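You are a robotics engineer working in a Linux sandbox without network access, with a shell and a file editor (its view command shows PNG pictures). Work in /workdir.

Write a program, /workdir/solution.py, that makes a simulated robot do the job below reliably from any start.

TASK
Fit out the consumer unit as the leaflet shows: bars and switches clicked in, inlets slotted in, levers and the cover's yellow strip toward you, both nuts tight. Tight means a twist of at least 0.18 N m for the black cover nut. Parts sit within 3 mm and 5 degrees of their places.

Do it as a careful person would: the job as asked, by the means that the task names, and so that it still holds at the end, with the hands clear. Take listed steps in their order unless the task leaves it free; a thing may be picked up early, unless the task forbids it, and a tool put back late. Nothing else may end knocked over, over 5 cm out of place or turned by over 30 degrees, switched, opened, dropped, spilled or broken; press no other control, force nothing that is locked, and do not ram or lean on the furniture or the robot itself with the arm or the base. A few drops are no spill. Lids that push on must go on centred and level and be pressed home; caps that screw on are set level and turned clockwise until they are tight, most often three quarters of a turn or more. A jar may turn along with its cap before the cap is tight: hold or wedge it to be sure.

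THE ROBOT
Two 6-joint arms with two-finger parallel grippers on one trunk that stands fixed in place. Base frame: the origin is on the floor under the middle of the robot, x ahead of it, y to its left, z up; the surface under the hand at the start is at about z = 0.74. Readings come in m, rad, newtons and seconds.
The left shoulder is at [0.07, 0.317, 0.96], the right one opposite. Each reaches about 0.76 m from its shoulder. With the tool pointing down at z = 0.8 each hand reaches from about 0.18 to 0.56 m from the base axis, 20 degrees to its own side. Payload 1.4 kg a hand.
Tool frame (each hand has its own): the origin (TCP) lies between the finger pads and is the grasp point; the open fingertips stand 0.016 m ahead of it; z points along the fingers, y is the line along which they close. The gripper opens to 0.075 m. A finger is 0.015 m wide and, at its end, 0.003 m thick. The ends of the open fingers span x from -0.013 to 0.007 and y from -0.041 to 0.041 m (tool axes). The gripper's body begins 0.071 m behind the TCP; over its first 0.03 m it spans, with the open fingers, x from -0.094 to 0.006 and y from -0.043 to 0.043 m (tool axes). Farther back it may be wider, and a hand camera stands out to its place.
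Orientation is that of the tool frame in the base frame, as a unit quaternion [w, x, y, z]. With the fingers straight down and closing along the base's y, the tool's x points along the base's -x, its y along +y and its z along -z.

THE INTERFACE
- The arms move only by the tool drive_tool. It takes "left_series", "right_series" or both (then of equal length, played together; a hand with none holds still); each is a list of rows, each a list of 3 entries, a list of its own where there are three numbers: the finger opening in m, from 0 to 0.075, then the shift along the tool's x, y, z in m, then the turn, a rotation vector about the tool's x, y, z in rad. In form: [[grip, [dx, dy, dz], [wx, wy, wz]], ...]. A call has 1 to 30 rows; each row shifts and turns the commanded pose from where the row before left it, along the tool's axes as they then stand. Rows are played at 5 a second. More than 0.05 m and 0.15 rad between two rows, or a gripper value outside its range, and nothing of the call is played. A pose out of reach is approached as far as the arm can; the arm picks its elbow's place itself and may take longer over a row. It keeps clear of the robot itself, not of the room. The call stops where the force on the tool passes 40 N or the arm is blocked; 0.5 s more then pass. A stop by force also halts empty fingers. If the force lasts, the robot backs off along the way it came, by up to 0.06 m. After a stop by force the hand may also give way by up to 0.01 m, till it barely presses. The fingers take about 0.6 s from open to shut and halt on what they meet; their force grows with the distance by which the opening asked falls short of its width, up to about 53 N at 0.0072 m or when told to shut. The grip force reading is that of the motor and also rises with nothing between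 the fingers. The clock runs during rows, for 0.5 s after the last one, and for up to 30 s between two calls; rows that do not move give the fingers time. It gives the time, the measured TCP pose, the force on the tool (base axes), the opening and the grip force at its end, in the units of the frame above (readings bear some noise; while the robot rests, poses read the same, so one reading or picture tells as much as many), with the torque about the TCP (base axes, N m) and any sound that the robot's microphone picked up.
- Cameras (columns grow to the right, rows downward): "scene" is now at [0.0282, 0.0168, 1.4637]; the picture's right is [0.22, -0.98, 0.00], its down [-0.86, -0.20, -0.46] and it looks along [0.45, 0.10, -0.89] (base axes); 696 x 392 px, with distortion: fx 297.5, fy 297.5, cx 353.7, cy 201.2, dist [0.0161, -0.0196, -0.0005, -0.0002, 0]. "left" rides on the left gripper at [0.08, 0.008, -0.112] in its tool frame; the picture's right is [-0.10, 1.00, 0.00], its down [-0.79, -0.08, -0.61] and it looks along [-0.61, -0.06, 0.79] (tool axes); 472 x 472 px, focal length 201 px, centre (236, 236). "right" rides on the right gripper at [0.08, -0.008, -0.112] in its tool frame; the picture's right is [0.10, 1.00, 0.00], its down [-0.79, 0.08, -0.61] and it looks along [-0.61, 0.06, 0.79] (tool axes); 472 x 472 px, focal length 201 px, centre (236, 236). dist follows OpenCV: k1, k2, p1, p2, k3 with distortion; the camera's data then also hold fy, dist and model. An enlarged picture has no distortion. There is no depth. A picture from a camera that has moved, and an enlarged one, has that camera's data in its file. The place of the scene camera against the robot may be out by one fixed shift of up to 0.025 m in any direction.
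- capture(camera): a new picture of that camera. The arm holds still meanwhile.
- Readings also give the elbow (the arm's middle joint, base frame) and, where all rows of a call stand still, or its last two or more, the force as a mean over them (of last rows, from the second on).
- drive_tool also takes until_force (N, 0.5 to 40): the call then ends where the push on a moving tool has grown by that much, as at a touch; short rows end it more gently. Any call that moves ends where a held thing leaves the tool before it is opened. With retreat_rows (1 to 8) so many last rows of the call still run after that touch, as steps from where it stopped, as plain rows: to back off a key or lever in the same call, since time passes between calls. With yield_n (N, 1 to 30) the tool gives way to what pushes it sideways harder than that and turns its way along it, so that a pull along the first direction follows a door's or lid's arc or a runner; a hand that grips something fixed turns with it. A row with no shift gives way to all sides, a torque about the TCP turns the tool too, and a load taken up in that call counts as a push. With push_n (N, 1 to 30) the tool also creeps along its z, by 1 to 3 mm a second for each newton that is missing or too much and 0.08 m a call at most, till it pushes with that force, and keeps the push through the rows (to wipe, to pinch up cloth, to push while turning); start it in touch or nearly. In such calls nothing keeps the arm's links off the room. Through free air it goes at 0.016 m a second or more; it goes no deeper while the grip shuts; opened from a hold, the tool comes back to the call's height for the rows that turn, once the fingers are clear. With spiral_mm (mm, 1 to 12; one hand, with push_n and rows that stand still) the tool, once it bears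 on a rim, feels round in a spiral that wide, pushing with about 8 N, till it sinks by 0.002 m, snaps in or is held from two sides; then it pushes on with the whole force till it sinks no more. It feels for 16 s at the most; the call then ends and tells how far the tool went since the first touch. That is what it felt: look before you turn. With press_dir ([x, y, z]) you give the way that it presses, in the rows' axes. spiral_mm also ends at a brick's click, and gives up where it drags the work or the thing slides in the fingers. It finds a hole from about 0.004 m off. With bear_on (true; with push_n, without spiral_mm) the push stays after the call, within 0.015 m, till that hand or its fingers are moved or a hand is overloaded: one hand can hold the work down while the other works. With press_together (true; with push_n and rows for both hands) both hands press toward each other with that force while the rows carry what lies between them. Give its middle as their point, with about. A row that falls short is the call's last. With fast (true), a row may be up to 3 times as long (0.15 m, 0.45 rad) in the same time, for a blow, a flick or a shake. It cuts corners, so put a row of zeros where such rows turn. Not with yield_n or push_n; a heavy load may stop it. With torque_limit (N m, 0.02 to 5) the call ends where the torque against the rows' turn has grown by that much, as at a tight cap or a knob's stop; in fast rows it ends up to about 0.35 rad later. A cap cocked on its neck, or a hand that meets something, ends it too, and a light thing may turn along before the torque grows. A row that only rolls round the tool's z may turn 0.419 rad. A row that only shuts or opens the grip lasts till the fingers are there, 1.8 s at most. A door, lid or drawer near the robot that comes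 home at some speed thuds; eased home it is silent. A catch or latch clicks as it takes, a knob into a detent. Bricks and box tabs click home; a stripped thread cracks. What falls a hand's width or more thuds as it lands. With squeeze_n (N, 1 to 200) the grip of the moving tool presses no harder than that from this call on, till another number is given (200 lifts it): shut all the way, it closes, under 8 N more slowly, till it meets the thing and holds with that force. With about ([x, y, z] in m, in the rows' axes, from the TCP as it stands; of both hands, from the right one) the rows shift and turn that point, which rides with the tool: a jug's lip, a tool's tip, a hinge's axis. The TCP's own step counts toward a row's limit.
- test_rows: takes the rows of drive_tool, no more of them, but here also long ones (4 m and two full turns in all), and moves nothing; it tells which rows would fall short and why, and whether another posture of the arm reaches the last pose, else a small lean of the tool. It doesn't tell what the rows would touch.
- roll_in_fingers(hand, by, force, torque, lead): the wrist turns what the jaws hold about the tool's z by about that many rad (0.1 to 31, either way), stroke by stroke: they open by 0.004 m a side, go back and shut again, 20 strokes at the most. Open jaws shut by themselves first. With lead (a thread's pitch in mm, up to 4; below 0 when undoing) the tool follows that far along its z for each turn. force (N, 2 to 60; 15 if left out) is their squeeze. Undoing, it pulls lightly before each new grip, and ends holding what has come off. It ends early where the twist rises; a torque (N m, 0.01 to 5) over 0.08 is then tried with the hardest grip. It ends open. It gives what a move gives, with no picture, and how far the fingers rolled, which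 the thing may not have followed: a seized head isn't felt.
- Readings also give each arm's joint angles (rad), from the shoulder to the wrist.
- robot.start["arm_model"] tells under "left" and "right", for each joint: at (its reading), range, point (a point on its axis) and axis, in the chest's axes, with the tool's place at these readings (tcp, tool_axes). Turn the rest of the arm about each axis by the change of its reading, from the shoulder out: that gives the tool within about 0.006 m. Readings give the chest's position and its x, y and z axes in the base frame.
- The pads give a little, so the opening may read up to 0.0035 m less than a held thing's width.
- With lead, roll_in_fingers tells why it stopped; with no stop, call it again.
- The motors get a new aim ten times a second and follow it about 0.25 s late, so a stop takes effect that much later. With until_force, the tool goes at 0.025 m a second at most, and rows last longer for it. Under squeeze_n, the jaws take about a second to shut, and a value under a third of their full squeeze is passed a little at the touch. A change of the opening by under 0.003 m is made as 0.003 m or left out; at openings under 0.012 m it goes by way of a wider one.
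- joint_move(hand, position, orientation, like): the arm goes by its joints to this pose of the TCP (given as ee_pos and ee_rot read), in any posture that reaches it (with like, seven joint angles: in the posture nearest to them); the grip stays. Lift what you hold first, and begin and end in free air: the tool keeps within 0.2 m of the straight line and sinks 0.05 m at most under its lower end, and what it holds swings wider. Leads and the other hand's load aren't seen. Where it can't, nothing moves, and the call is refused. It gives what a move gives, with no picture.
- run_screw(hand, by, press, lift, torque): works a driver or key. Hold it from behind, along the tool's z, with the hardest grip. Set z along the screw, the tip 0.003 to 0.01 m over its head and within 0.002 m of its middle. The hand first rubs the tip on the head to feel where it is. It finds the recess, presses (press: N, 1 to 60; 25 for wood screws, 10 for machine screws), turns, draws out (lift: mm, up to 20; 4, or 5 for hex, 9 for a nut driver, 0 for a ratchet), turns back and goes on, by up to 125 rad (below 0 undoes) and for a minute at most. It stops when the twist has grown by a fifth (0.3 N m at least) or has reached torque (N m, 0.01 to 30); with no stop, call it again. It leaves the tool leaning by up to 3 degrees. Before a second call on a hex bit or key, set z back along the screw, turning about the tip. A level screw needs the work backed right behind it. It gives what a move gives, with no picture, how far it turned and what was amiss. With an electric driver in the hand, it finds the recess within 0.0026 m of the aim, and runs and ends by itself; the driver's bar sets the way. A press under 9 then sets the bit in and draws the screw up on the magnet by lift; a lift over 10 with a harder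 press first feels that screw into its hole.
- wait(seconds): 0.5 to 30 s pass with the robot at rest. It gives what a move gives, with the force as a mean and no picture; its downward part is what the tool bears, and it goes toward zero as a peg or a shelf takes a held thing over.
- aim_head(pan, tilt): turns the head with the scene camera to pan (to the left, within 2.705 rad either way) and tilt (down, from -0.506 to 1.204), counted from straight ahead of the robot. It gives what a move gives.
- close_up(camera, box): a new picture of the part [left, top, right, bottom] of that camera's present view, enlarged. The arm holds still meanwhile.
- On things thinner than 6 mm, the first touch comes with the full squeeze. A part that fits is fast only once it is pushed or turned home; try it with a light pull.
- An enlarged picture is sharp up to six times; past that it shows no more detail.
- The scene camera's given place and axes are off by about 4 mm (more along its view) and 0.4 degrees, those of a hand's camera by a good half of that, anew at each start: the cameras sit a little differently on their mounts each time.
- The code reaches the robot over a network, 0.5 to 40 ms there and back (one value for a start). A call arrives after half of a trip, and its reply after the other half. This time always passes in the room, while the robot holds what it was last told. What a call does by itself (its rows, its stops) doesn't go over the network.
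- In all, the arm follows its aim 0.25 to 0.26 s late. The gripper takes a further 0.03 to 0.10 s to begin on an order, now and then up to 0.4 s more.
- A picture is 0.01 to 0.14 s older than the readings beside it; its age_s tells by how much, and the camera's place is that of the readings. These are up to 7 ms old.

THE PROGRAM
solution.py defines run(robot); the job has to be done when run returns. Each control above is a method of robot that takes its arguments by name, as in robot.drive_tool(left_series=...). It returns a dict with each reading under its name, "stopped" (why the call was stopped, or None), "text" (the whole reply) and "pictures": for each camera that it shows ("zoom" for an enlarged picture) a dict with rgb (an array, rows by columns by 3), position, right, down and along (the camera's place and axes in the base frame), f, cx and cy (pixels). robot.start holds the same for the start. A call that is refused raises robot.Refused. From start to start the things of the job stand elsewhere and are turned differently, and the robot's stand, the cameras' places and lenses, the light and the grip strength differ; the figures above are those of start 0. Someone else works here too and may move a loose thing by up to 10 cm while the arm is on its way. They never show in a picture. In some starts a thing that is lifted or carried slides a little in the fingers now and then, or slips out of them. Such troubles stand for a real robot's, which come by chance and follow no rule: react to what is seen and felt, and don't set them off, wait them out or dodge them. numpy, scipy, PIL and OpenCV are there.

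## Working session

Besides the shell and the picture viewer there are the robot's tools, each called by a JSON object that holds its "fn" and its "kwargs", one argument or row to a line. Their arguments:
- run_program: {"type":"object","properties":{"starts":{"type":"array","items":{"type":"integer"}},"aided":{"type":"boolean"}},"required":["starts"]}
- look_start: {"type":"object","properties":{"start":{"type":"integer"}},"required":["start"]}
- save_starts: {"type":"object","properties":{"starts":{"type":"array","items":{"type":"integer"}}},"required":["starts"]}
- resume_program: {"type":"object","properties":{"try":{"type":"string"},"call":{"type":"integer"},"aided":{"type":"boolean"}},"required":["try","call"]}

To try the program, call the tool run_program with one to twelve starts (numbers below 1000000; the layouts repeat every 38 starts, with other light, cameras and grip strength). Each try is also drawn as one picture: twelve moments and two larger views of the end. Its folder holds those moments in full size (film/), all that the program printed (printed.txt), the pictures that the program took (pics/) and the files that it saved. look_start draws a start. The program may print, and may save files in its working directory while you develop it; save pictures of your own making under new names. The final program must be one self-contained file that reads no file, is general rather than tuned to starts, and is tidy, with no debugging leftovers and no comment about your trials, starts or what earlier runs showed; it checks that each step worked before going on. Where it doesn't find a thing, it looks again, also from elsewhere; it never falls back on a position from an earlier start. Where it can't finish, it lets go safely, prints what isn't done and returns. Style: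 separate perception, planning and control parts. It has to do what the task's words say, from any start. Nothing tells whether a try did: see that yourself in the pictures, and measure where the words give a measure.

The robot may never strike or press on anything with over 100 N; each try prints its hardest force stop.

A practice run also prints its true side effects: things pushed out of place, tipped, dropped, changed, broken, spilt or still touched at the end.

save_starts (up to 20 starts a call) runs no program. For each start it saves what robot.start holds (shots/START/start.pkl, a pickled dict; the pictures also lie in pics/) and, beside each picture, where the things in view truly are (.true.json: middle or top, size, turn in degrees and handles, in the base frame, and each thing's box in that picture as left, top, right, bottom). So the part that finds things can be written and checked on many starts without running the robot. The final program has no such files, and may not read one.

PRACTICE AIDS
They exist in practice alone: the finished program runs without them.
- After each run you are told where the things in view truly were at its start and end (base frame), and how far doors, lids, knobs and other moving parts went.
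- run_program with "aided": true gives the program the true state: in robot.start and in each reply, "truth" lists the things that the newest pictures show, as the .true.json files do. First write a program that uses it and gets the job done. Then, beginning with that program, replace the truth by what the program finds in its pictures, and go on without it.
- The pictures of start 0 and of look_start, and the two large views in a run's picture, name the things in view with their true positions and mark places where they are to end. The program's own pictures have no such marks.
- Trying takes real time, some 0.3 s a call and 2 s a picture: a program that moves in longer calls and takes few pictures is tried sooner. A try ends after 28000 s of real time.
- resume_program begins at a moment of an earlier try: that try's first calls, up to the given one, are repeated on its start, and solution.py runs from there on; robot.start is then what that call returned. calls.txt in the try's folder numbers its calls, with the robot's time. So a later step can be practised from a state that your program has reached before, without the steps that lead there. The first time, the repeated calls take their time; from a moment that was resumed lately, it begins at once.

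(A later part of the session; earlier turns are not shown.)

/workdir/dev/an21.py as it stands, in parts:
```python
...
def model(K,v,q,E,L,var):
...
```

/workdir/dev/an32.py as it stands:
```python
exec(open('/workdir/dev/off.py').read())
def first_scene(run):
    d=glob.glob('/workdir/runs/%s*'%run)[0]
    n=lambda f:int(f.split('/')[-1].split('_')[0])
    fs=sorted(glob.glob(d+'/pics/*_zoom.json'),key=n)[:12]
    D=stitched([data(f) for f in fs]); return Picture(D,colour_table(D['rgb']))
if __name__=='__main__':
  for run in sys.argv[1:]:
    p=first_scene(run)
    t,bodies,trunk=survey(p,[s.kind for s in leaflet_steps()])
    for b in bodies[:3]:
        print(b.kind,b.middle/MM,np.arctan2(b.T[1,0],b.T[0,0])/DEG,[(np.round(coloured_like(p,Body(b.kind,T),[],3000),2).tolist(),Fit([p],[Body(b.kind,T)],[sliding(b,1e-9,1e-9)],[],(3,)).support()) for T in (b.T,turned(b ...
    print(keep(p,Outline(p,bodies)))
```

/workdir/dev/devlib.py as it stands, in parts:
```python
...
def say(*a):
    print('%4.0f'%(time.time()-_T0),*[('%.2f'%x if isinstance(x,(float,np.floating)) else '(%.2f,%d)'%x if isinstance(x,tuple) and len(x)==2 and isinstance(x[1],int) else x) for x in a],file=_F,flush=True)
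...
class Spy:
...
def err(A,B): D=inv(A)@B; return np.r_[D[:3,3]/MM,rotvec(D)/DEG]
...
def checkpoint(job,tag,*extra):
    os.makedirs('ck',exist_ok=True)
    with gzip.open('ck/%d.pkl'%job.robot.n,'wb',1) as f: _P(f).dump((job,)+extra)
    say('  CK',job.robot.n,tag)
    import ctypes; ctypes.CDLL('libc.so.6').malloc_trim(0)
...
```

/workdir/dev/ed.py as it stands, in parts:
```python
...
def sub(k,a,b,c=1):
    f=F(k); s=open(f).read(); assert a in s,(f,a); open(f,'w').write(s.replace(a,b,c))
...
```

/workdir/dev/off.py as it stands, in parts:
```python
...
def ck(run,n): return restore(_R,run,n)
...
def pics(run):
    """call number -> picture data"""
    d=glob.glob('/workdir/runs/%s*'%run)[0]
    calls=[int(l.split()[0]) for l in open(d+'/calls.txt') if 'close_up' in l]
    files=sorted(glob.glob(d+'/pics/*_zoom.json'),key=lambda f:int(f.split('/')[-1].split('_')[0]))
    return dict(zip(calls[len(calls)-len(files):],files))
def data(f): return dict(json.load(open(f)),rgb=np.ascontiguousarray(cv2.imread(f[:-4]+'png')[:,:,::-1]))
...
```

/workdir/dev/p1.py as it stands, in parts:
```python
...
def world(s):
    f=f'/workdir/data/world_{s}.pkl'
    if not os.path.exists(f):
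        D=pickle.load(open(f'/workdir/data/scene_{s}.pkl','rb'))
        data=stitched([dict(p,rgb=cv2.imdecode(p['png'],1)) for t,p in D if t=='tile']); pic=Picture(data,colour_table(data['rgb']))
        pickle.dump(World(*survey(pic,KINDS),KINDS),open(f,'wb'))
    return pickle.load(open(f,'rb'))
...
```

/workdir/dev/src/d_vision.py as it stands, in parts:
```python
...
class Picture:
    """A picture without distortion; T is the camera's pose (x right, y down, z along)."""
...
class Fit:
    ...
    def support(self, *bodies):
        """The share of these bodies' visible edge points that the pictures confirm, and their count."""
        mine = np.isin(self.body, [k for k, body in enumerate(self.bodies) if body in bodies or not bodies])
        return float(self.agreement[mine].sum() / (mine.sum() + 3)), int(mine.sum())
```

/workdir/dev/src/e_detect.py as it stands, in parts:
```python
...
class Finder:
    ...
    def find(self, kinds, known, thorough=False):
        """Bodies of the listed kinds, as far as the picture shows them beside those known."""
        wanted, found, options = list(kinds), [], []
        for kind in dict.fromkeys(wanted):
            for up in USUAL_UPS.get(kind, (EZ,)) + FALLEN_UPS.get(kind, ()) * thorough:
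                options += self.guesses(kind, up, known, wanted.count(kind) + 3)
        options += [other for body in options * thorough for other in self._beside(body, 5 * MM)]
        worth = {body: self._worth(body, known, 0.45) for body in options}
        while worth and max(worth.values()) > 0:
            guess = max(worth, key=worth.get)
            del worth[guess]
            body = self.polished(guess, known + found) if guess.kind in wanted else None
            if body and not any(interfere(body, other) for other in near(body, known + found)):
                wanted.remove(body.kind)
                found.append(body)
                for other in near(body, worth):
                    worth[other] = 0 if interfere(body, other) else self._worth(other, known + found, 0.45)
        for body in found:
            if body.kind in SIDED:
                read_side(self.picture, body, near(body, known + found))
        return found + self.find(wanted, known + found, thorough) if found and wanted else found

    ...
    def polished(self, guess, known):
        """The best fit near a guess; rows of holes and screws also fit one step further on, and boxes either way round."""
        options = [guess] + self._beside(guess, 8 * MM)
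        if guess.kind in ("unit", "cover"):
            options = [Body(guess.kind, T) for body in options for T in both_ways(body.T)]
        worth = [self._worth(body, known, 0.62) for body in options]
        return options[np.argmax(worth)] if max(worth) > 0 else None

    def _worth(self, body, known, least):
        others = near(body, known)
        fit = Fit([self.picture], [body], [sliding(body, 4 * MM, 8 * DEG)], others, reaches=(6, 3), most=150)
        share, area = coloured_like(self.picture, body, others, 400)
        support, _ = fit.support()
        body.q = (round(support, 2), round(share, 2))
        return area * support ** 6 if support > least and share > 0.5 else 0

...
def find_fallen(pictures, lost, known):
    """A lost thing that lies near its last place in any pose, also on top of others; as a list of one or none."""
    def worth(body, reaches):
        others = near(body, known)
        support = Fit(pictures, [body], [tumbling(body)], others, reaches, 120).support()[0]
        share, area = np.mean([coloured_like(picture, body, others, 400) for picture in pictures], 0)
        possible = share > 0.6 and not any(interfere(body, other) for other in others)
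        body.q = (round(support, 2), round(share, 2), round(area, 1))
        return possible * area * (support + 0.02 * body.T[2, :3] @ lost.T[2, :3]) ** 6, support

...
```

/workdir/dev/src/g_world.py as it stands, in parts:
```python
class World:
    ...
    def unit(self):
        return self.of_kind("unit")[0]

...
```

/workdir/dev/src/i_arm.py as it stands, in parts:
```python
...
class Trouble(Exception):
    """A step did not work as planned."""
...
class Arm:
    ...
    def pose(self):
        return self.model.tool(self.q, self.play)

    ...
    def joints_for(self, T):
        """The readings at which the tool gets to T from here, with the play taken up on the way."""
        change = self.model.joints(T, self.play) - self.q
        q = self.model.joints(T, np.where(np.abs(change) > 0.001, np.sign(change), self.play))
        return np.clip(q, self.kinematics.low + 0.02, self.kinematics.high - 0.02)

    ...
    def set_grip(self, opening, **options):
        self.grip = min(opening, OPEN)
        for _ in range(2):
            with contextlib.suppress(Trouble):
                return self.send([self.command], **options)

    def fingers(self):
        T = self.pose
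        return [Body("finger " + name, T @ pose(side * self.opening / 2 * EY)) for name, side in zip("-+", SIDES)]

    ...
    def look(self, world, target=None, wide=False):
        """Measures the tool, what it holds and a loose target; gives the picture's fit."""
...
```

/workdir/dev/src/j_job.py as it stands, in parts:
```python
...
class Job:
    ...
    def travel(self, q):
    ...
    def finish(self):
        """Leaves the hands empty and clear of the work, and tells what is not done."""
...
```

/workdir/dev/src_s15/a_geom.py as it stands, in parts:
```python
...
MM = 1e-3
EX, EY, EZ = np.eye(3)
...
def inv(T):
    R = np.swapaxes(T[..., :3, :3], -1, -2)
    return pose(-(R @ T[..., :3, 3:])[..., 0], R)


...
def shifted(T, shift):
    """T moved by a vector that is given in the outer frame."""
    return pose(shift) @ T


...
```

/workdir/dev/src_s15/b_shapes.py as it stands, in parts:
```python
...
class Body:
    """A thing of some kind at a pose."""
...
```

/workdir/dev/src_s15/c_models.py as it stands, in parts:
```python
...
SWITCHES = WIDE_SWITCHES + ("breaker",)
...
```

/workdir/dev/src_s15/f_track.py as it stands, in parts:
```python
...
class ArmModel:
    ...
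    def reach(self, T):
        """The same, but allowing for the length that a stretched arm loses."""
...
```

View /tmp/a.jpg

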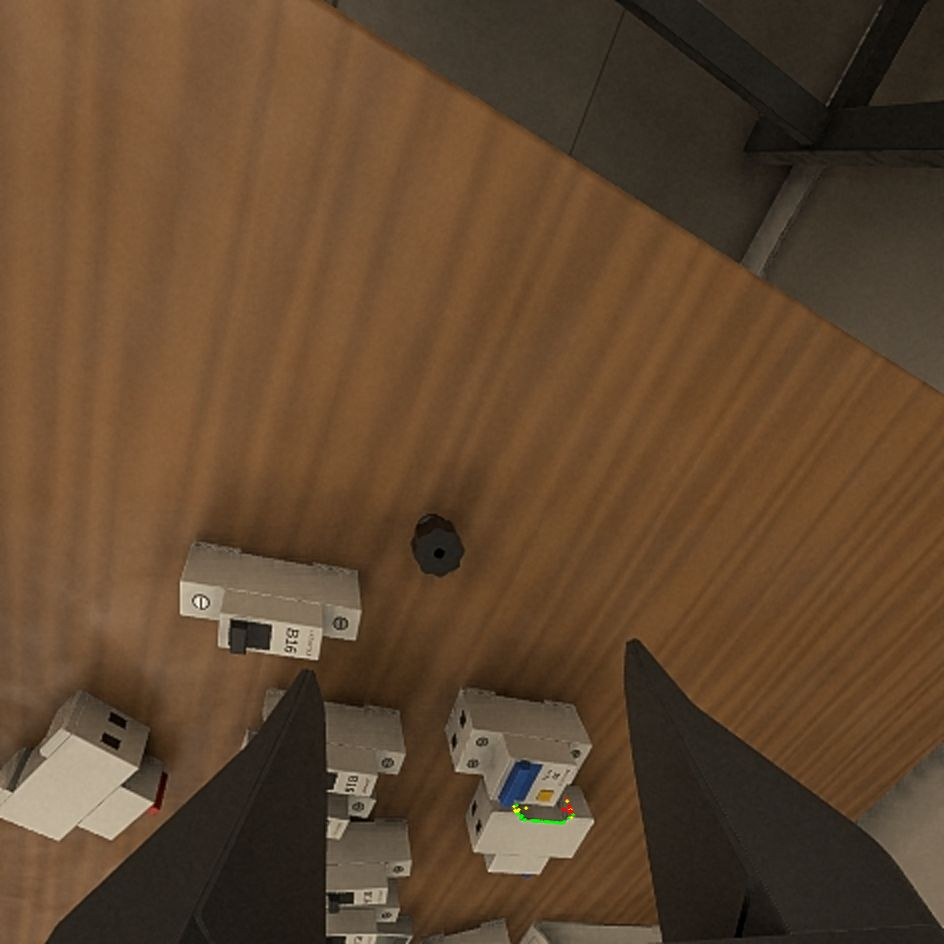

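```bash
cd /workdir/dev; cat an34.py; grep -h "found \[(" ../runs/0[3-5]*/log.txt | sed 's/np.float64//g; s/array//g' | cut -c1-150 | awk 'NR%2==0' | head -70
```

```text
__name__='x'
exec(open('/workdir/dev/an32.py').read())
sys.path.insert(0,'/workdir/dev'); from truth import truth
NAMES={'cable inlet':'inlet','white front cover':'cover','red main switch':'main switch','blue earth leakage switch':'leakage switch','narrow circuit breaker':'breaker','green earth bar':'earth bar','blue neutral bar':'neutral bar','black cover nut':'nut'}
seen={}
for d in sorted(glob.glob('/workdir/runs/0[345]*')):
    run=d.split('/')[-1]
    if os.path.exists(d+'/calls.txt') and int(run[:3])>=38 and int(run[:3]) not in (51,52,53,54): seen[int(run.split('start')[1])]=run
_fl=Finder.find_large; INFO=[]
def fl(self,kind,known):
    options = []
    for guess in self.guesses(kind, USUAL_UPS.get(kind, (EZ,))[0], known, 3):
        for body in (guess, Body(kind, turned(guess.T, np.pi * EZ))):
            view = copy.copy(self.picture)
            freedoms = [sliding(body, 0.01, 3 * DEG), Freedom([view], body.middle, (0, 0, 0.015), 0, view.T[:3, :3])]
            options.append((Fit([view], [body], freedoms, known, (14, 7, 3), 120).support()[0], body))
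    s=sorted((o[0] for o in options),reverse=True); INFO.append('%s %.2f/%.2f'%(kind[0],s[0],s[1]))
    support, body = max(options, key=lambda option: option[0], default=(0, None))
    return [body] if support > 0.3 else []
Finder.find_large=fl
for S,run in [x for x in sorted(seen.items())[::-1] if x[1] not in open('/tmp/done.txt').read().split()][int(sys.argv[1])::2]:
    try: p=first_scene(run)
    except Exception as e: print(run,'skip'); continue
    if p.T[2,3]<1.3: print(run,'skip'); continue
    INFO.clear(); kinds=[s.kind for s in leaflet_steps()]
    t,bodies,trunk=survey(p,kinds); W=World(t,bodies,trunk,kinds)
    tr=truth(S); cov=next(t for t in tr if 'cover' in t['name'] and 'nut' not in t['name'])
    if not W.of_kind('cover'): print(run,'NO COVER',*INFO,W.missing(),keep(p,Outline(p,bodies))); continue
    c=W.of_kind('cover')[0]; yaw=lambda b:np.arctan2(b.T[1,0],b.T[0,0])/DEG
    tk=[k for k in cov if 'turn' in k or 'yaw' in k][0]
    print(run,*INFO,'cover err %.0f'%(wrap((yaw(c)-cov[tk])*DEG)/DEG),'unit %.0f leaflet %.0f'%(yaw(W.unit),yaw(bodies[0])),[getattr(b,'q',None) and float(b.q[0]) for b in bodies[:3]],W.missing(),flush=True)
import resource; print('mem',resource.getrusage(0).ru_maxrss//1000)
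  82   found [('neutral bar', ([196.9, 424.9, 746.5]), ([0.0, 1.0, 0.0]), (0.67, (0.67))), ('nut', ([194.0, 332.6, 753.2]), ([0.0, 0.0, 1.0]), (0.86, 
 407   found [('cover', ([ 599.4, -329.4,  763.0]), ([0.0, 0.0, 1.0]), (0.8, (0.96)))] #51
1488   found [('nut', ([ 268.2, -125.2,  752.4]), ([0.0, 1.0, 0.3]), (0.72, (0.77)))] #201
1379   found [('breaker', ([ 475.5, -140.1,  781.2]), ([0.0, 1.0, 0.0]), (0.63, (0.91)))] #250
  26   found [('breaker', ([428.9, 218.6, 776.5]), ([0.0, 0.0, 1.0]), (0.92, (0.88)))] #2
1051   found [('leakage switch', ([709.2, 316.7, 757.9]), ([1.0, 0.0, 0.0]), (0.93, (0.97)))] #156
  27   found [('inlet', ([ 368.7, -186.0,  758.0]), ([0.0, 0.0, 1.0]), (0.9, (0.92)))] #2
 876   found [('breaker', ([504.0, 228.5, 776.5]), ([0.0, 0.0, 1.0]), (0.9, (0.83)))] #133
 239   found [('neutral bar', ([344.9, -32.6, 746.5]), ([0.0, 1.0, 0.0]), (0.88, (0.82)))] #35
 239   found [('earth bar', ([294.2,  44.9, 753.0]), ([0.0, 0.0, 1.0]), (0.87, (0.52)))] #37
  95   found [('main switch', ([681.4, 310.6, 757.9]), ([1.0, 0.0, 0.0]), (0.93, (0.92))), ('leakage switch', ([833.5, 260.0, 757.9]), ([-1.0, -0.0,  
 128   found [('main switch', ([758.4, 348.2, 757.9]), ([-1.0, -0.0,  0.0]), (0.93, (0.98))), ('breaker', ([523.8, 194.7, 776.5]), ([0.0, 0.0, 1.0]), 
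 134   found [('inlet', ([299.4,   6.4, 747.4]), ([0.0, 1.0, 0.0]), (0.89, (0.95)))] #17
 103   found [('nut', ([361.4, -39.0, 753.2]), ([0.0, 0.0, 1.0]), (0.86, (0.78)))] #13
1316   found [('cover', ([ 469.3, -423.0,  763.0]), ([0.0, 0.0, 1.0]), (0.87, (0.98)))] #200
 317   found [('neutral bar', ([385.2, 284.6, 746.5]), ([0.0, 1.0, 0.0]), (0.85, (0.88)))] #48
1277   found [('breaker', ([ 573.8, -242.8,  748.9]), ([-1.0,  0.0,  0.0]), (0.66, (0.95)))] #103
 660   found [('leakage switch', ([325.3, 164.4, 757.9]), ([1.0, 0.0, 0.0]), (0.91, (0.96)))] #129
 778   found [('breaker', ([426.7, 331.9, 776.5]), ([0.0, 0.0, 1.0]), (0.89, (0.88)))] #152
  71   found [('leakage switch', ([213.6, 408.0, 757.9]), ([-1.0, -0.0,  0.0]), (0.63, (0.74)))] #15
  22   found [('inlet', ([ 417.6, -244.2,  758.0]), ([0.0, 0.0, 1.0]), (0.83, (0.92)))] #2
 436   found [('main switch', ([672.2, 338.6, 757.9]), ([1.0, 0.0, 0.0]), (0.91, (0.94)))] #90
 866   found [('leakage switch', ([763.8, 305.6, 757.9]), ([1.0, 0.0, 0.0]), (0.91, (0.97)))] #140
 756   found [('breaker', ([386.9,  91.8, 748.9]), ([-1.0,  0.0,  0.0]), (0.94, (0.96)))] #125
 879   found [('breaker', ([487.3, 328.5, 748.9]), ([-1.0,  0.0,  0.0]), (0.95, (0.96))), ('nut', ([268.0, -46.4, 753.2]), ([0.0, 0.0, 1.0]), (0.84, (
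 356   found [('nut', ([604.4, 153.3, 753.2]), ([0.0, 0.0, 1.0]), (0.91, (0.85)))] #56
 686   found [('leakage switch', ([721.4, 325.2, 757.9]), ([1.0, 0.0, 0.0]), (0.91, (0.92)))] #110
  21   found [('breaker', ([394.0, 137.9, 776.5]), ([0.0, 0.0, 1.0]), (0.88, (0.97)))] #2
 914   found [('breaker', ([487.4, 263.2, 776.5]), ([0.0, 0.0, 1.0]), (0.9, (0.97)))] #153
1180   found [('leakage switch', ([ 299.9, -641.3,  757.9]), ([1.0, 0.0, 0.0]), (0.92, (0.93)))] #160
 289   found [('breaker', ([311.4, 125.9, 776.5]), ([0.0, 0.0, 1.0]), (0.84, (0.97)))] #43
 130   found [('earth bar', ([300.9, 526.7, 746.5]), ([0.0, 1.0, 0.0]), (0.84, (0.91)))] #17
 810   found [('leakage switch', ([236.3,  17.2, 757.9]), ([1.0, 0.0, 0.0]), (0.89, (0.9)))] #115
1071   found [('leakage switch', ([590.1, 342.4, 757.9]), ([1.0, 0.0, 0.0]), (0.92, (0.97)))] #154
1431   found [('nut', ([475.3, 383.3, 753.2]), ([0.0, 0.0, 1.0]), (0.9, (0.76)))] #209
1475   found [('nut', ([475.1, 383.2, 753.2]), ([0.0, 0.0, 1.0]), (0.9, (0.75)))] #213
 374   found [('neutral bar', ([301.9, 135.6, 753.0]), ([0.0, 0.0, 1.0]), (0.73, (0.62)))] #48
1139   found [('leakage switch', ([646.6,  95.6, 757.9]), ([1.0, 0.0, 0.0]), (0.92, (0.93)))] #153
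 159   found [('earth bar', ([430.4, 521.7, 746.5]), ([0.0, 1.0, 0.0]), (0.81, (0.85)))] #24
 779   found [('breaker', ([523.5, 226.9, 776.5]), ([0.0, 0.0, 1.0]), (0.91, (0.95)))] #111
1230   found [('breaker', ([ 243.4, -111.6,  748.9]), ([-1.0,  0.0,  0.0]), (0.91, (0.96)))] #170
 107   found [('earth bar', ([613.9, 207.2, 746.5]), ([0.0, 1.0, 0.0]), (0.84, (0.89)))] #13
 632   found [('breaker', ([429.7, 287.7, 748.9]), ([1.0, 0.0, 0.0]), (0.62, (0.91)))] #97
1300   found [('breaker', ([461.9, 238.3, 748.9]), ([-1.0,  0.0,  0.0]), (0.78, (0.92)))] #205
1350   found [('breaker', ([429.7, 313.3, 748.9]), ([-1.0,  0.0,  0.0]), (0.92, (0.94))), ('breaker', ([464.7, 235.4, 748.9]), ([-1.0,  0.0,  0.0]), (
  95   found [('leakage switch', ([203.9, 395.2, 757.9]), ([1.0, 0.0, 0.0]), (0.8, (0.91)))] #14
1341   found [('breaker', ([344.1,  65.5, 748.9]), ([-1.0,  0.0,  0.0]), (0.94, (0.98)))] #174
 772   found [('leakage switch', ([295.9, -71.8, 757.9]), ([1.0, 0.0, 0.0]), (0.9, (0.97)))] #115
 321   found [('neutral bar', ([294.0,  51.4, 746.5]), ([0.0, 1.0, 0.0]), (0.88, (0.88)))] #47
1020   found [('leakage switch', ([716.5, 256.1, 757.9]), ([1.0, 0.0, 0.0]), (0.9, (0.93)))] #158
  90   found [('leakage switch', ([203.1, 395.2, 757.9]), ([1.0, 0.0, 0.0]), (0.77, (0.83)))] #16
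1188   found [('breaker', ([658.1,  11.6, 748.9]), ([-1.0,  0.0,  0.0]), (0.93, (0.94)))] #193
1281   found [('nut', ([323.7, 248.2, 753.2]), ([0.0, 0.0, 1.0]), (0.83, (0.79)))] #215
 687   found [('breaker', ([460.7, 305.2, 748.9]), ([-1.0,  0.0,  0.0]), (0.93, (0.94)))] #119
 190   found [('earth bar', ([247.7, 192.8, 746.5]), ([0.0, 1.0, 0.0]), (0.88, (0.84)))] #26
 192   found [('neutral bar', ([609.9, 152.0, 746.5]), ([0.0, 1.0, 0.0]), (0.78, (0.91)))] #30
 882   found [('breaker', ([591.7, 341.2, 776.5]), ([0.0, 0.0, 1.0]), (0.9, (0.93)))] #151
1267   found [('breaker', ([635.1, 106.4, 748.9]), ([-1.0,  0.0,  0.0]), (0.93, (0.94)))] #208
 102   found [('leakage switch', ([183.1, 387.7, 757.9]), ([1.0, 0.0, 0.0]), (0.71, (0.83)))] #16
 254   found [('neutral bar', ([422.7, 208.6, 746.5]), ([0.0, 1.0, 0.0]), (0.9, (0.94)))] #46
 844   found [('breaker', ([311.5,  10.1, 748.9]), ([-1.0,  0.0,  0.0]), (0.9, (0.94)))] #142
1184   found [('nut', ([439.3, 545.8, 753.2]), ([0.0, 0.0, 1.0]), (0.89, (0.63)))] #202
```

```bash
cd /workdir/dev; cat > _e.py <<'EOF'
from ed import *
sub('e','''        support, _ = fit.support()
        body.q = (round(support, 2), round(share, 2))
        return area * support ** 6 if support > least and share > 0.5 else 0''','''        support, count = fit.support()
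        body.q = (round(support, 2), count, round(float(share), 2))
        return area * support ** 6 if (support - least) * count > 3 and share > 0.5 else 0''')
sub('e','self._worth(body, known, 0.45)','self._worth(body, known, 0.41)')
sub('e','known + found, 0.45)','known + found, 0.41)')
sub('e','self._worth(body, known, 0.62)','self._worth(body, known, 0.59)')
EOF
python3 _e.py; sed -n 60,125p src/i_arm.py; sed -n 186,195p src/i_arm.py
cat > exp24.py <<'EOF'

_run=run; _mount=Job.mount
_S=int(''.join(itertools.takewhile(str.isdigit,os.getcwd().split('start')[-1])) or 0)
_G=np.random.default_rng(_S)
_DROPS={int(_G.integers(0,3)),int(_G.integers(3,7)),int(_G.integers(7,9)),int(_G.integers(9,12)),int(_G.integers(12,16)),17}
def mount(self,step,move):
    if self.steps_done in _DROPS:
        _DROPS.remove(self.steps_done); arm=self.arm
        for k in range(20):
            off=np.array([_G.uniform(7,40),_G.uniform(-30,10 if step.kind=='inlet' else 30),0])*MM if _G.random()<0.6 else np.array([7*MM*(step.kind in SWITCHES),0,0])
            if self.steps_done>13: off[0]=7*MM
            T=shifted(move.target@inv(arm.hold),self.world.unit.T[:3,:3]@off+0.06*EZ)
            if arm.model.reach(T)[1]>0.05: break
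        self.travel(arm.joints_for(T)); self.look()
        say('DROP',step.name,off/MM)
        arm.set_grip(arm.opening+12*MM); arm.slipped=True
        checkpoint(self,'drop',step)
        raise Trouble('released for practice')
    _mount(self,step,move)
Job.mount=mount
def run(robot):
  try: _run(Spy(robot))
  except Exception: say(traceback.format_exc())
  import resource; say('mem',resource.getrusage(0).ru_maxrss//1000,'cpu',time.process_time())
  finish()
EOF
cat > an38.py <<'EOF'
exec(open('/workdir/dev/off.py').read())
run='057_start133'
job,step,move=ck(run,329)
P=pics(run); n=max(k for k in P if k<=329)
arm=job.arm
pic=Picture(data(P[n]),arm.colours,arm.pose@arm.mount)
known=job.world.bodies+arm.fingers()+[arm.held]
for kind in ('inlet','breaker','nut','neutral bar'):
    t=time.time()
    f=find_fallen([pic],Body(kind,move.target),known)
    print(kind,[(err(move.target,b.T),b.q) for b in f],time.time()-t)
EOF
python3 an38.py
```

```text
        self.note(start)
        self.mount = inv(self.read_pose) @ camera_pose(start["pictures"][hand])
        self.command, self.sent, self.grip = self.q, self.read_pose, OPEN
        self.colours, self.adrift = None, True
        self.held, self.hold = None, np.eye(4)

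    def note(self, reply):
        q = self.kinematics.from_reading(reply[self.hand + "_joint angles"])
        self.model.moved(q - self.q)
        self.q, self.reply = q, reply
        heard = str(reply.get("heard"))
        self.snaps += heard.count("snap") + heard.count("click")
        self.pops += heard.count("pop")
        self.opening = reply[self.hand + "_gripper_width"]
        self.force = np.array(reply[self.hand + "_wrist_force"])
        rotation = Rotation.from_quat(np.roll(reply[self.hand + "_ee_rot"], -1))
        self.read_pose = pose(reply[self.hand + "_ee_pos"], rotation.as_matrix())

    @property
    def pose(self):
        return self.model.tool(self.q, self.play)

    @property
    def held_pose(self):
        return self.pose @ self.hold

    def take(self, body):
        """Notes that the hand now holds this body, or nothing."""
        self.held, self.hold = body, inv(self.pose) @ body.T if body else np.eye(4)
        self.slipped = False
        weight = WEIGHTS[body.kind] if body else 0
        self.lag.restart([-1], weight, 0.3 * weight)

    def jump(self, q):
        """Goes to these joint angles by the robot's own way; only for free air."""
        T = self.kinematics.forward(q)
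        quaternion = np.roll(Rotation.from_matrix(T[:3, :3]).as_quat(), 1)
        self.play = np.clip(self.play + (q - self.q) / ArmModel.HALF_PLAY, -1, 1)
        self.note(self.robot.joint_move(hand=self.hand, position=T[:3, 3].tolist(), orientation=quaternion.tolist()))
        self.command, self.sent, self.adrift = np.array(q), T, False
        self.lag.restart(range(6), 0, 0.001)

    def lose_command(self):
        """Notes that the robot has set its command by itself, near the pose that it reads."""
        self.command, self.sent, self.adrift = self.q, self.kinematics.forward(self.q), True
        self.lag.restart(range(6), 0, 0.015)

    def send(self, commands, **options):
        """Plays commanded joint angles as rows of the tool; rows count to four decimals."""
        rows = []
        for T in self.kinematics.forward(commands):
            count = int(max(np.divide(gap(self.sent, T), (0.049, 0.148)))) + 1
            for part in between(self.sent, T, np.arange(1, count + 1) / count):
                step = inv(self.sent) @ part
                twist = np.r_[step[:3, 3], rotvec(step)].round(4)
                twist *= np.abs(twist).max() > 1.5e-4
                self.sent = self.sent @ pose(twist[:3], rot(twist[3:]))
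                rows.append([float(self.grip), twist[:3].tolist(), twist[3:].tolist()])
        self.command = commands[-1]
        for first in range(0, len(rows), 30):
            self.note(self.robot.drive_tool(**{self.hand + "_series": rows[first:first + 30]}, **options))
            if self.reply["stopped"] or "out of reach" in self.reply["text"] and len(commands) > 1:
                self.lose_command()
                self.slipped |= "left the tool" in self.reply["text"]
                raise Trouble("the %s arm fell short: %s" % (self.hand, self.reply["stopped"] or "out of reach"))

    def push(self, force, point=PAD):
        """Adds a force at a point of the tool to what the tool bears on."""
        self.send(np.linspace(self.command, self.command + self.kinematics.give(self.q, point) @ force, 3)[1:])

    def set_grip(self, opening, **options):
        self.grip = min(opening, OPEN)
        for _ in range(2):
            with contextlib.suppress(Trouble):
                return self.send([self.command], **options)

  33   fallen [(5.49, (0.83, np.float64(0.99), np.float64(14.9))), (5.33, (0.83, np.float64(0.99), np.float64(15.0))), (1.52, (0.68, np.float64(0.96), np.float64(13.9))), (1.23, (0.65, np.float64(0.97), np.float64(14.6)))]
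inlet [(array([ -13.8,   -2.3,   17.1,  -69.8,  -10.1, -163.6]), (0.83, np.float64(0.99), np.float64(14.9)))] 33.46515250205994
  56   fallen [(1.42, (0.62, np.float64(0.82), np.float64(23.6))), (0.48, (0.64, np.float64(0.81), np.float64(5.9))), (0.29, (0.47, np.float64(0.81), np.float64(30.6))), (0.22, (0.44, np.float64(0.81), np.float64(26.6)))]
breaker [] 22.30627131462097
  86   fallen [(0.14, (0.61, np.float64(0.83), np.float64(2.9))), (0.11, (0.6, np.float64(0.82), np.float64(2.7))), (0.09, (0.52, np.float64(0.94), np.float64(4.6))), (0.08, (0.51, np.float64(0.85), np.float64(4.3)))]
nut [] 30.620447397232056
 113   fallen [(0.02, (0.38, np.float64(0.69), np.float64(6.3))), (-0.0, (0.72, np.float64(0.09), np.float64(-0.5))), (0.0, (0.71, np.float64(0.48), np.float64(1.4))), (-0.0, (0.71, np.float64(0.0), np.float64(-1.2)))]
neutral bar [] 26.88566493988037
```

```bash
cd /workdir/dev; sed -i 's/body.q = (round(support, 2), round(share, 2), round(area, 1))/body.q = (round(support, 2), round(float(share), 2), round(float(area), 1))/' src/e_detect.py; ./build.sh exp24.py
```

```text
(no output)
```

{"fn": "run_program", "kwargs": {
  "starts": [200,201,202,203,204,205]
}}

```text
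start 200: the program ran to its end; ended at 3116 s after 1590 calls; force stops 0; side effects: none; picture: runs/058_start200/film.png
truly, at the start (base frame, m): cable inlet middle [0.294, -0.107, 0.758], turned 34.0 degrees; cable inlet middle [0.373, -0.043, 0.758], turned 118.0 degrees; cable inlet middle [0.316, -0.017, 0.758], turned 149.0 degrees; cable inlet middle [0.302, -0.219, 0.758], turned 36.0 degrees; white front cover middle [0.429, -0.47, 0.763], turned 132.0 degrees; red main switch middle [0.697, 0.389, 0.758], turned -174.0 degrees; blue earth leakage switch middle [0.731, 0.24, 0.758], turned 45.0 degrees; narrow circuit breaker middle [0.581, 0.176, 0.776], turned -73.0 degrees; narrow circuit breaker middle [0.581, 0.36, 0.776], turned -69.0 degrees; narrow circuit breaker middle [0.538, 0.299, 0.776], turned -109.0 degrees; blue earth leakage switch middle [0.355, 0.214, 0.758], turned -180.0 degrees; narrow circuit breaker middle [0.574, 0.24, 0.776], turned -107.0 degrees; narrow circuit breaker middle [0.466, 0.208, 0.776], turned -78.0 degrees; narrow circuit breaker middle [0.473, 0.151, 0.776], turned -107.0 degrees; green earth bar middle [0.432, 0.42, 0.746], turned 53.0 degrees; blue neutral bar middle [0.365, 0.12, 0.746], turned -14.0 degrees
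truly, at the end (base frame, m): cable inlet middle [0.558, -0.161, 0.762], turned -97.0 degrees; cable inlet middle [0.572, -0.05, 0.762], turned 83.0 degrees; cable inlet middle [0.579, 0.006, 0.762], turned -97.0 degrees; cable inlet middle [0.565, -0.106, 0.762], turned -97.0 degrees; white front cover middle [0.49, -0.067, 0.785], turned -97.0 degrees; red main switch middle [0.5, 0.022, 0.783], turned -97.0 degrees; blue earth leakage switch middle [0.485, -0.105, 0.783], turned -97.0 degrees; narrow circuit breaker middle [0.481, -0.132, 0.782], turned -97.0 degrees; narrow circuit breaker middle [0.488, -0.077, 0.783], turned -97.0 degrees; narrow circuit breaker middle [0.477, -0.168, 0.783], turned -97.0 degrees; blue earth leakage switch middle [0.496, -0.014, 0.783], turned -97.0 degrees; narrow circuit breaker middle [0.479, -0.15, 0.783], turned -97.0 degrees; narrow circuit breaker middle [0.492, -0.041, 0.782], turned -97.0 degrees; narrow circuit breaker middle [0.49, -0.059, 0.783], turned -96.0 degrees; blue neutral bar middle [0.414, -0.14, 0.756], turned 83.0 degrees; blue neutral bar middle [0.424, -0.06, 0.756], turned 83.0 degrees
Setback at the earth bar (part 1): released for practice.
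Setback at the neutral bar (part 3): the neutral bar is not where it should be.
Setback at the inlet (part 6): released for practice.
Setback at the main switch (part 8): released for practice.
Setback at the breaker (part 11): released for practice.
Setback at the breaker (part 11): the right arm fell short: stopped in row 6 (right hand): the held thing left the tool; the commanded pose is now the measured one.
Setback at the breaker (part 12): the left arm fell short: stopped in row 7 (left hand): the held thing left the tool; the commanded pose is now the measured one.
Setback at the leakage switch (part 13): the left arm fell short: stopped in row 7 (left hand): the held thing left the tool; the commanded pose is now the measured one.
Setback at the breaker (part 14): released for practice.
Setback at the nut (part 18): released for practice.
Setback at the nut (part 19): the nut is no longer where it was.
The consumer unit is fitted out.

start 201: the program ran to its end; ended at 862 s after 476 calls; force stops 0; side effects: none; picture: runs/058_start201/film.png
truly, at the start (base frame, m): cable inlet middle [0.629, 0.03, 0.758], turned -123.0 degrees; cable inlet middle [0.391, -0.28, 0.758], turned 161.0 degrees; cable inlet middle [0.271, -0.053, 0.758], turned 74.0 degrees; cable inlet middle [0.344, -0.216, 0.758], turned 59.0 degrees; white front cover middle [0.432, -0.48, 0.763], turned 141.0 degrees; red main switch middle [0.734, 0.317, 0.758], turned 144.0 degrees; blue earth leakage switch middle [0.71, 0.23, 0.758], turned -98.0 degrees; narrow circuit breaker middle [0.624, 0.115, 0.776], turned -101.0 degrees; narrow circuit breaker middle [0.572, 0.301, 0.776], turned -108.0 degrees; narrow circuit breaker middle [0.509, 0.259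, 0.776], turned -99.0 degrees; blue earth leakage switch middle [0.581, 0.412, 0.758], turned 110.0 degrees; narrow circuit breaker middle [0.398, 0.182, 0.776], turned -105.0 degrees; narrow circuit breaker middle [0.511, 0.168, 0.776], turned -102.0 degrees; narrow circuit breaker middle [0.336, 0.033, 0.776], turned -117.0 degrees; green earth bar middle [0.373, 0.253, 0.746], turned 6.0 degrees; blue neutral bar middle [0.444, 0.335, 0.746], turned -126.0 degrees
truly, at the end (base frame, m): cable inlet middle [0.513, -0.248, 0.751], turned -16.0 degrees; cable inlet middle [0.579, -0.042, 0.762], turned 77.0 degrees; cable inlet middle [0.567, -0.096, 0.762], turned 77.0 degrees; cable inlet middle [0.555, -0.151, 0.762], turned 77.0 degrees; white front cover middle [0.432, -0.48, 0.763], turned 141.0 degrees; red main switch middle [0.734, 0.317, 0.758], turned 144.0 degrees; blue earth leakage switch middle [0.71, 0.23, 0.758], turned -98.0 degrees; narrow circuit breaker middle [0.624, 0.115, 0.776], turned -101.0 degrees; narrow circuit breaker middle [0.572, 0.301, 0.776], turned -108.0 degrees; narrow circuit breaker middle [0.509, 0.259, 0.776], turned -99.0 degrees; blue earth leakage switch middle [0.581, 0.412, 0.758], turned 110.0 degrees; narrow circuit breaker middle [0.398, 0.182, 0.776], turned -105.0 degrees; narrow circuit breaker middle [0.511, 0.168, 0.776], turned -102.0 degrees; narrow circuit breaker middle [0.336, 0.033, 0.776], turned -117.0 degrees; green earth bar middle [0.436, -0.013, 0.756], turned -103.0 degrees; blue neutral bar middle [0.418, -0.091, 0.756], turned -102.0 degrees
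Setback at the earth bar (part 1): released for practice.
Setback at the inlet (part 7): released for practice.
Setback at the inlet (part 7): no inlet is within reach.
Setback at the inlet (part 7): no inlet is within reach.
Not done: inlet (part 7), main switch (part 8), leakage switch (part 9), breaker (part 10), breaker (part 11), breaker (part 12), leakage switch (part 13), breaker (part 14), breaker (part 15), breaker (part 16), cover (part 17), nut (part 18), nut (part 19).

start 202: the program ran to its end; ended at 311 s after 177 calls; force stops 0; side effects: none; picture: runs/058_start202/film.png
truly, at the start (base frame, m): cable inlet middle [0.299, 0.185, 0.758], turned 86.0 degrees; cable inlet middle [0.316, 0.105, 0.758], turned 123.0 degrees; cable inlet middle [0.347, 0.046, 0.758], turned 173.0 degrees; cable inlet middle [0.316, 0.004, 0.758], turned 126.0 degrees; white front cover middle [0.383, -0.412, 0.763], turned 147.0 degrees; red main switch middle [0.696, 0.432, 0.758], turned 106.0 degrees; blue earth leakage switch middle [0.709, 0.135, 0.758], turned 6.0 degrees; narrow circuit breaker middle [0.6, 0.146, 0.776], turned -117.0 degrees; narrow circuit breaker middle [0.571, 0.349, 0.776], turned -98.0 degrees; narrow circuit breaker middle [0.541, 0.309, 0.776], turned -96.0 degrees; blue earth leakage switch middle [0.668, 0.268, 0.758], turned 147.0 degrees; narrow circuit breaker middle [0.49, 0.276, 0.776], turned -98.0 degrees; narrow circuit breaker middle [0.364, 0.18, 0.776], turned -67.0 degrees; narrow circuit breaker middle [0.489, 0.179, 0.776], turned -108.0 degrees; green earth bar middle [0.362, 0.375, 0.746], turned 116.0 degrees; blue neutral bar middle [0.471, 0.371, 0.746], turned -116.0 degrees
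truly, at the end (base frame, m): cable inlet middle [0.299, 0.185, 0.758], turned 86.0 degrees; cable inlet middle [0.316, 0.105, 0.758], turned 123.0 degrees; cable inlet middle [0.347, 0.046, 0.758], turned 173.0 degrees; cable inlet middle [0.316, 0.004, 0.758], turned 126.0 degrees; white front cover middle [0.383, -0.412, 0.763], turned 147.0 degrees; red main switch middle [0.696, 0.432, 0.758], turned 106.0 degrees; blue earth leakage switch middle [0.709, 0.135, 0.758], turned 6.0 degrees; narrow circuit breaker middle [0.6, 0.146, 0.776], turned -117.0 degrees; narrow circuit breaker middle [0.571, 0.349, 0.776], turned -98.0 degrees; narrow circuit breaker middle [0.541, 0.309, 0.776], turned -96.0 degrees; blue earth leakage switch middle [0.668, 0.268, 0.758], turned 147.0 degrees; narrow circuit breaker middle [0.49, 0.276, 0.776], turned -98.0 degrees; narrow circuit breaker middle [0.364, 0.18, 0.776], turned -67.0 degrees; narrow circuit breaker middle [0.489, 0.179, 0.776], turned -108.0 degrees; green earth bar middle [0.446, 0.06, 0.756], turned 103.0 degrees; blue neutral bar middle [0.471, 0.371, 0.746], turned -116.0 degrees
Setback at the earth bar (part 1): released for practice.
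Setback at the earth bar (part 1): no earth bar is within reach.
Setback at the earth bar (part 1): no earth bar is within reach.
Not done: earth bar (part 1), neutral bar (part 2), neutral bar (part 3), inlet (part 4), inlet (part 5), inlet (part 6), inlet (part 7), main switch (part 8), leakage switch (part 9), breaker (part 10), breaker (part 11), breaker (part 12), leakage switch (part 13), breaker (part 14), breaker (part 15), breaker (part 16), cover (part 17), nut (part 18), nut (part 19).

start 203: the program ran to its end; ended at 297 s after 196 calls; force stops 0; side effects: none; picture: runs/058_start203/film.png
truly, at the start (base frame, m): cable inlet middle [0.219, 0.078, 0.758], turned -147.0 degrees; cable inlet middle [0.219, -0.004, 0.758], turned 58.0 degrees; cable inlet middle [0.258, -0.176, 0.758], turned -45.0 degrees; cable inlet middle [0.268, -0.235, 0.758], turned 127.0 degrees; white front cover middle [0.469, -0.473, 0.763], turned -166.0 degrees; red main switch middle [0.58, 0.449, 0.758], turned 180.0 degrees; blue earth leakage switch middle [0.561, 0.327, 0.758], turned 6.0 degrees; narrow circuit breaker middle [0.576, 0.059, 0.776], turned -94.0 degrees; narrow circuit breaker middle [0.474, 0.211, 0.776], turned -77.0 degrees; narrow circuit breaker middle [0.381, 0.318, 0.776], turned -124.0 degrees; blue earth leakage switch middle [0.261, 0.266, 0.758], turned 43.0 degrees; narrow circuit breaker middle [0.404, 0.258, 0.776], turned -94.0 degrees; narrow circuit breaker middle [0.373, 0.184, 0.776], turned -91.0 degrees; narrow circuit breaker middle [0.414, 0.14, 0.776], turned -81.0 degrees; green earth bar middle [0.242, -0.08, 0.746], turned 146.0 degrees; blue neutral bar middle [0.198, 0.408, 0.746], turned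 136.0 degrees
truly, at the end (base frame, m): cable inlet middle [0.219, 0.078, 0.758], turned -147.0 degrees; cable inlet middle [0.219, -0.004, 0.758], turned 58.0 degrees; cable inlet middle [0.37, -0.318, 0.758], turned -80.0 degrees; cable inlet middle [0.268, -0.235, 0.758], turned 127.0 degrees; white front cover middle [0.469, -0.473, 0.763], turned -166.0 degrees; red main switch middle [0.58, 0.449, 0.758], turned 180.0 degrees; blue earth leakage switch middle [0.561, 0.327, 0.758], turned 6.0 degrees; narrow circuit breaker middle [0.576, 0.059, 0.776], turned -94.0 degrees; narrow circuit breaker middle [0.474, 0.211, 0.776], turned -77.0 degrees; narrow circuit breaker middle [0.381, 0.318, 0.776], turned -124.0 degrees; blue earth leakage switch middle [0.261, 0.266, 0.758], turned 43.0 degrees; narrow circuit breaker middle [0.404, 0.258, 0.776], turned -94.0 degrees; narrow circuit breaker middle [0.373, 0.184, 0.776], turned -91.0 degrees; narrow circuit breaker middle [0.414, 0.14, 0.776], turned -81.0 degrees; green earth bar middle [0.36, -0.01, 0.753], turned -87.0 degrees; blue neutral bar middle [0.198, 0.408, 0.746], turned 136.0 degrees
Setback at the earth bar (part 1): the fingers did not close on the earth bar.
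Setback at the earth bar (part 1): the fingers did not get round the earth bar.
Setback at the earth bar (part 1): the fingers did not get round the earth bar.
Not done: earth bar (part 1), neutral bar (part 2), neutral bar (part 3), inlet (part 4), inlet (part 5), inlet (part 6), inlet (part 7), main switch (part 8), leakage switch (part 9), breaker (part 10), breaker (part 11), breaker (part 12), leakage switch (part 13), breaker (part 14), breaker (part 15), breaker (part 16), cover (part 17), nut (part 18), nut (part 19).

start 204: the program ran to its end; ended at 675 s after 329 calls; force stops 0; side effects: none; picture: runs/058_start204/film.png
truly, at the start (base frame, m): cable inlet middle [0.269, 0.278, 0.758], turned 143.0 degrees; cable inlet middle [0.353, 0.297, 0.758], turned 104.0 degrees; cable inlet middle [0.283, -0.11, 0.758], turned -97.0 degrees; cable inlet middle [0.254, -0.058, 0.758], turned -98.0 degrees; white front cover middle [0.322, -0.421, 0.763], turned 55.0 degrees; red main switch middle [0.474, 0.47, 0.758], turned -78.0 degrees; blue earth leakage switch middle [0.627, 0.446, 0.758], turned -48.0 degrees; narrow circuit breaker middle [0.6, 0.124, 0.776], turned -109.0 degrees; narrow circuit breaker middle [0.578, 0.344, 0.776], turned -83.0 degrees; narrow circuit breaker middle [0.475, 0.331, 0.776], turned -125.0 degrees; blue earth leakage switch middle [0.553, 0.246, 0.776], turned -82.0 degrees; narrow circuit breaker middle [0.435, 0.269, 0.776], turned -80.0 degrees; narrow circuit breaker middle [0.432, 0.209, 0.776], turned -106.0 degrees; narrow circuit breaker middle [0.424, 0.168, 0.776], turned -99.0 degrees; green earth bar middle [0.269, 0.073, 0.746], turned -175.0 degrees; blue neutral bar middle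 [0.36, 0.376, 0.746], turned -89.0 degrees
truly, at the end (base frame, m): cable inlet middle [0.269, 0.278, 0.758], turned 143.0 degrees; cable inlet middle [0.353, 0.297, 0.758], turned 104.0 degrees; cable inlet middle [0.283, -0.11, 0.758], turned -97.0 degrees; cable inlet middle [0.254, -0.058, 0.758], turned -98.0 degrees; white front cover middle [0.322, -0.421, 0.763], turned 55.0 degrees; red main switch middle [0.474, 0.47, 0.758], turned -78.0 degrees; blue earth leakage switch middle [0.627, 0.446, 0.758], turned -48.0 degrees; narrow circuit breaker middle [0.6, 0.124, 0.776], turned -109.0 degrees; narrow circuit breaker middle [0.578, 0.344, 0.776], turned -83.0 degrees; narrow circuit breaker middle [0.475, 0.331, 0.776], turned -125.0 degrees; blue earth leakage switch middle [0.553, 0.246, 0.776], turned -82.0 degrees; narrow circuit breaker middle [0.435, 0.269, 0.776], turned -80.0 degrees; narrow circuit breaker middle [0.432, 0.209, 0.776], turned -106.0 degrees; narrow circuit breaker middle [0.424, 0.168, 0.776], turned -99.0 degrees; green earth bar middle [0.381, 0.032, 0.756], turned 82.0 degrees; blue neutral bar middle [0.37, -0.047, 0.756], turned -98.0 degrees
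Setback at the neutral bar (part 3): the fingers did not close on the neutral bar.
Setback at the neutral bar (part 3): released for practice.
Setback at the neutral bar (part 3): no neutral bar is within reach.
Not done: neutral bar (part 3), inlet (part 4), inlet (part 5), inlet (part 6), inlet (part 7), main switch (part 8), leakage switch (part 9), breaker (part 10), breaker (part 11), breaker (part 12), leakage switch (part 13), breaker (part 14), breaker (part 15), breaker (part 16), cover (part 17), nut (part 18), nut (part 19).

start 205: the program ran to its end; ended at 407 s after 226 calls; force stops 0; side effects: none; picture: runs/058_start205/film.png
truly, at the start (base frame, m): cable inlet middle [0.389, -0.179, 0.758], turned -171.0 degrees; cable inlet middle [0.359, -0.003, 0.758], turned -116.0 degrees; cable inlet middle [0.309, -0.057, 0.758], turned -110.0 degrees; cable inlet middle [0.393, -0.072, 0.758], turned 171.0 degrees; white front cover middle [0.521, -0.362, 0.763], turned 170.0 degrees; red main switch middle [0.747, 0.353, 0.758], turned 3.0 degrees; blue earth leakage switch middle [0.494, 0.462, 0.758], turned -127.0 degrees; narrow circuit breaker middle [0.713, 0.135, 0.776], turned -82.0 degrees; narrow circuit breaker middle [0.498, 0.378, 0.776], turned -90.0 degrees; narrow circuit breaker middle [0.485, 0.333, 0.776], turned -78.0 degrees; blue earth leakage switch middle [0.382, 0.325, 0.758], turned 174.0 degrees; narrow circuit breaker middle [0.499, 0.277, 0.776], turned -78.0 degrees; narrow circuit breaker middle [0.624, 0.204, 0.776], turned -103.0 degrees; narrow circuit breaker middle [0.407, 0.153, 0.776], turned -92.0 degrees; green earth bar middle [0.388, 0.073, 0.746], turned -101.0 degrees; blue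 neutral bar middle [0.605, 0.304, 0.746], turned 131.0 degrees
truly, at the end (base frame, m): cable inlet middle [0.389, -0.179, 0.758], turned -171.0 degrees; cable inlet middle [0.359, -0.003, 0.758], turned -116.0 degrees; cable inlet middle [0.309, -0.057, 0.758], turned -110.0 degrees; cable inlet middle [0.393, -0.072, 0.758], turned 171.0 degrees; white front cover middle [0.521, -0.362, 0.763], turned 170.0 degrees; red main switch middle [0.747, 0.353, 0.758], turned 3.0 degrees; blue earth leakage switch middle [0.494, 0.462, 0.758], turned -127.0 degrees; narrow circuit breaker middle [0.713, 0.135, 0.776], turned -82.0 degrees; narrow circuit breaker middle [0.498, 0.378, 0.776], turned -90.0 degrees; narrow circuit breaker middle [0.485, 0.333, 0.776], turned -78.0 degrees; blue earth leakage switch middle [0.382, 0.325, 0.758], turned 174.0 degrees; narrow circuit breaker middle [0.499, 0.277, 0.776], turned -78.0 degrees; narrow circuit breaker middle [0.624, 0.204, 0.776], turned -103.0 degrees; narrow circuit breaker middle [0.407, 0.153, 0.776], turned -92.0 degrees; green earth bar middle [0.474, 0.04, 0.756], turned -90.0 degrees; blue neutral bar middle [0.605, 0.304, 0.746], turned 131.0 degrees
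Setback at the neutral bar (part 2): the neutral bar is no longer where it was.
Setback at the neutral bar (part 2): released for practice.
Setback at the neutral bar (part 2): the neutral bar is no longer where it was.
Not done: neutral bar (part 2), neutral bar (part 3), inlet (part 4), inlet (part 5), inlet (part 6), inlet (part 7), main switch (part 8), leakage switch (part 9), breaker (part 10), breaker (part 11), breaker (part 12), leakage switch (part 13), breaker (part 14), breaker (part 15), breaker (part 16), cover (part 17), nut (part 18), nut (part 19).
```

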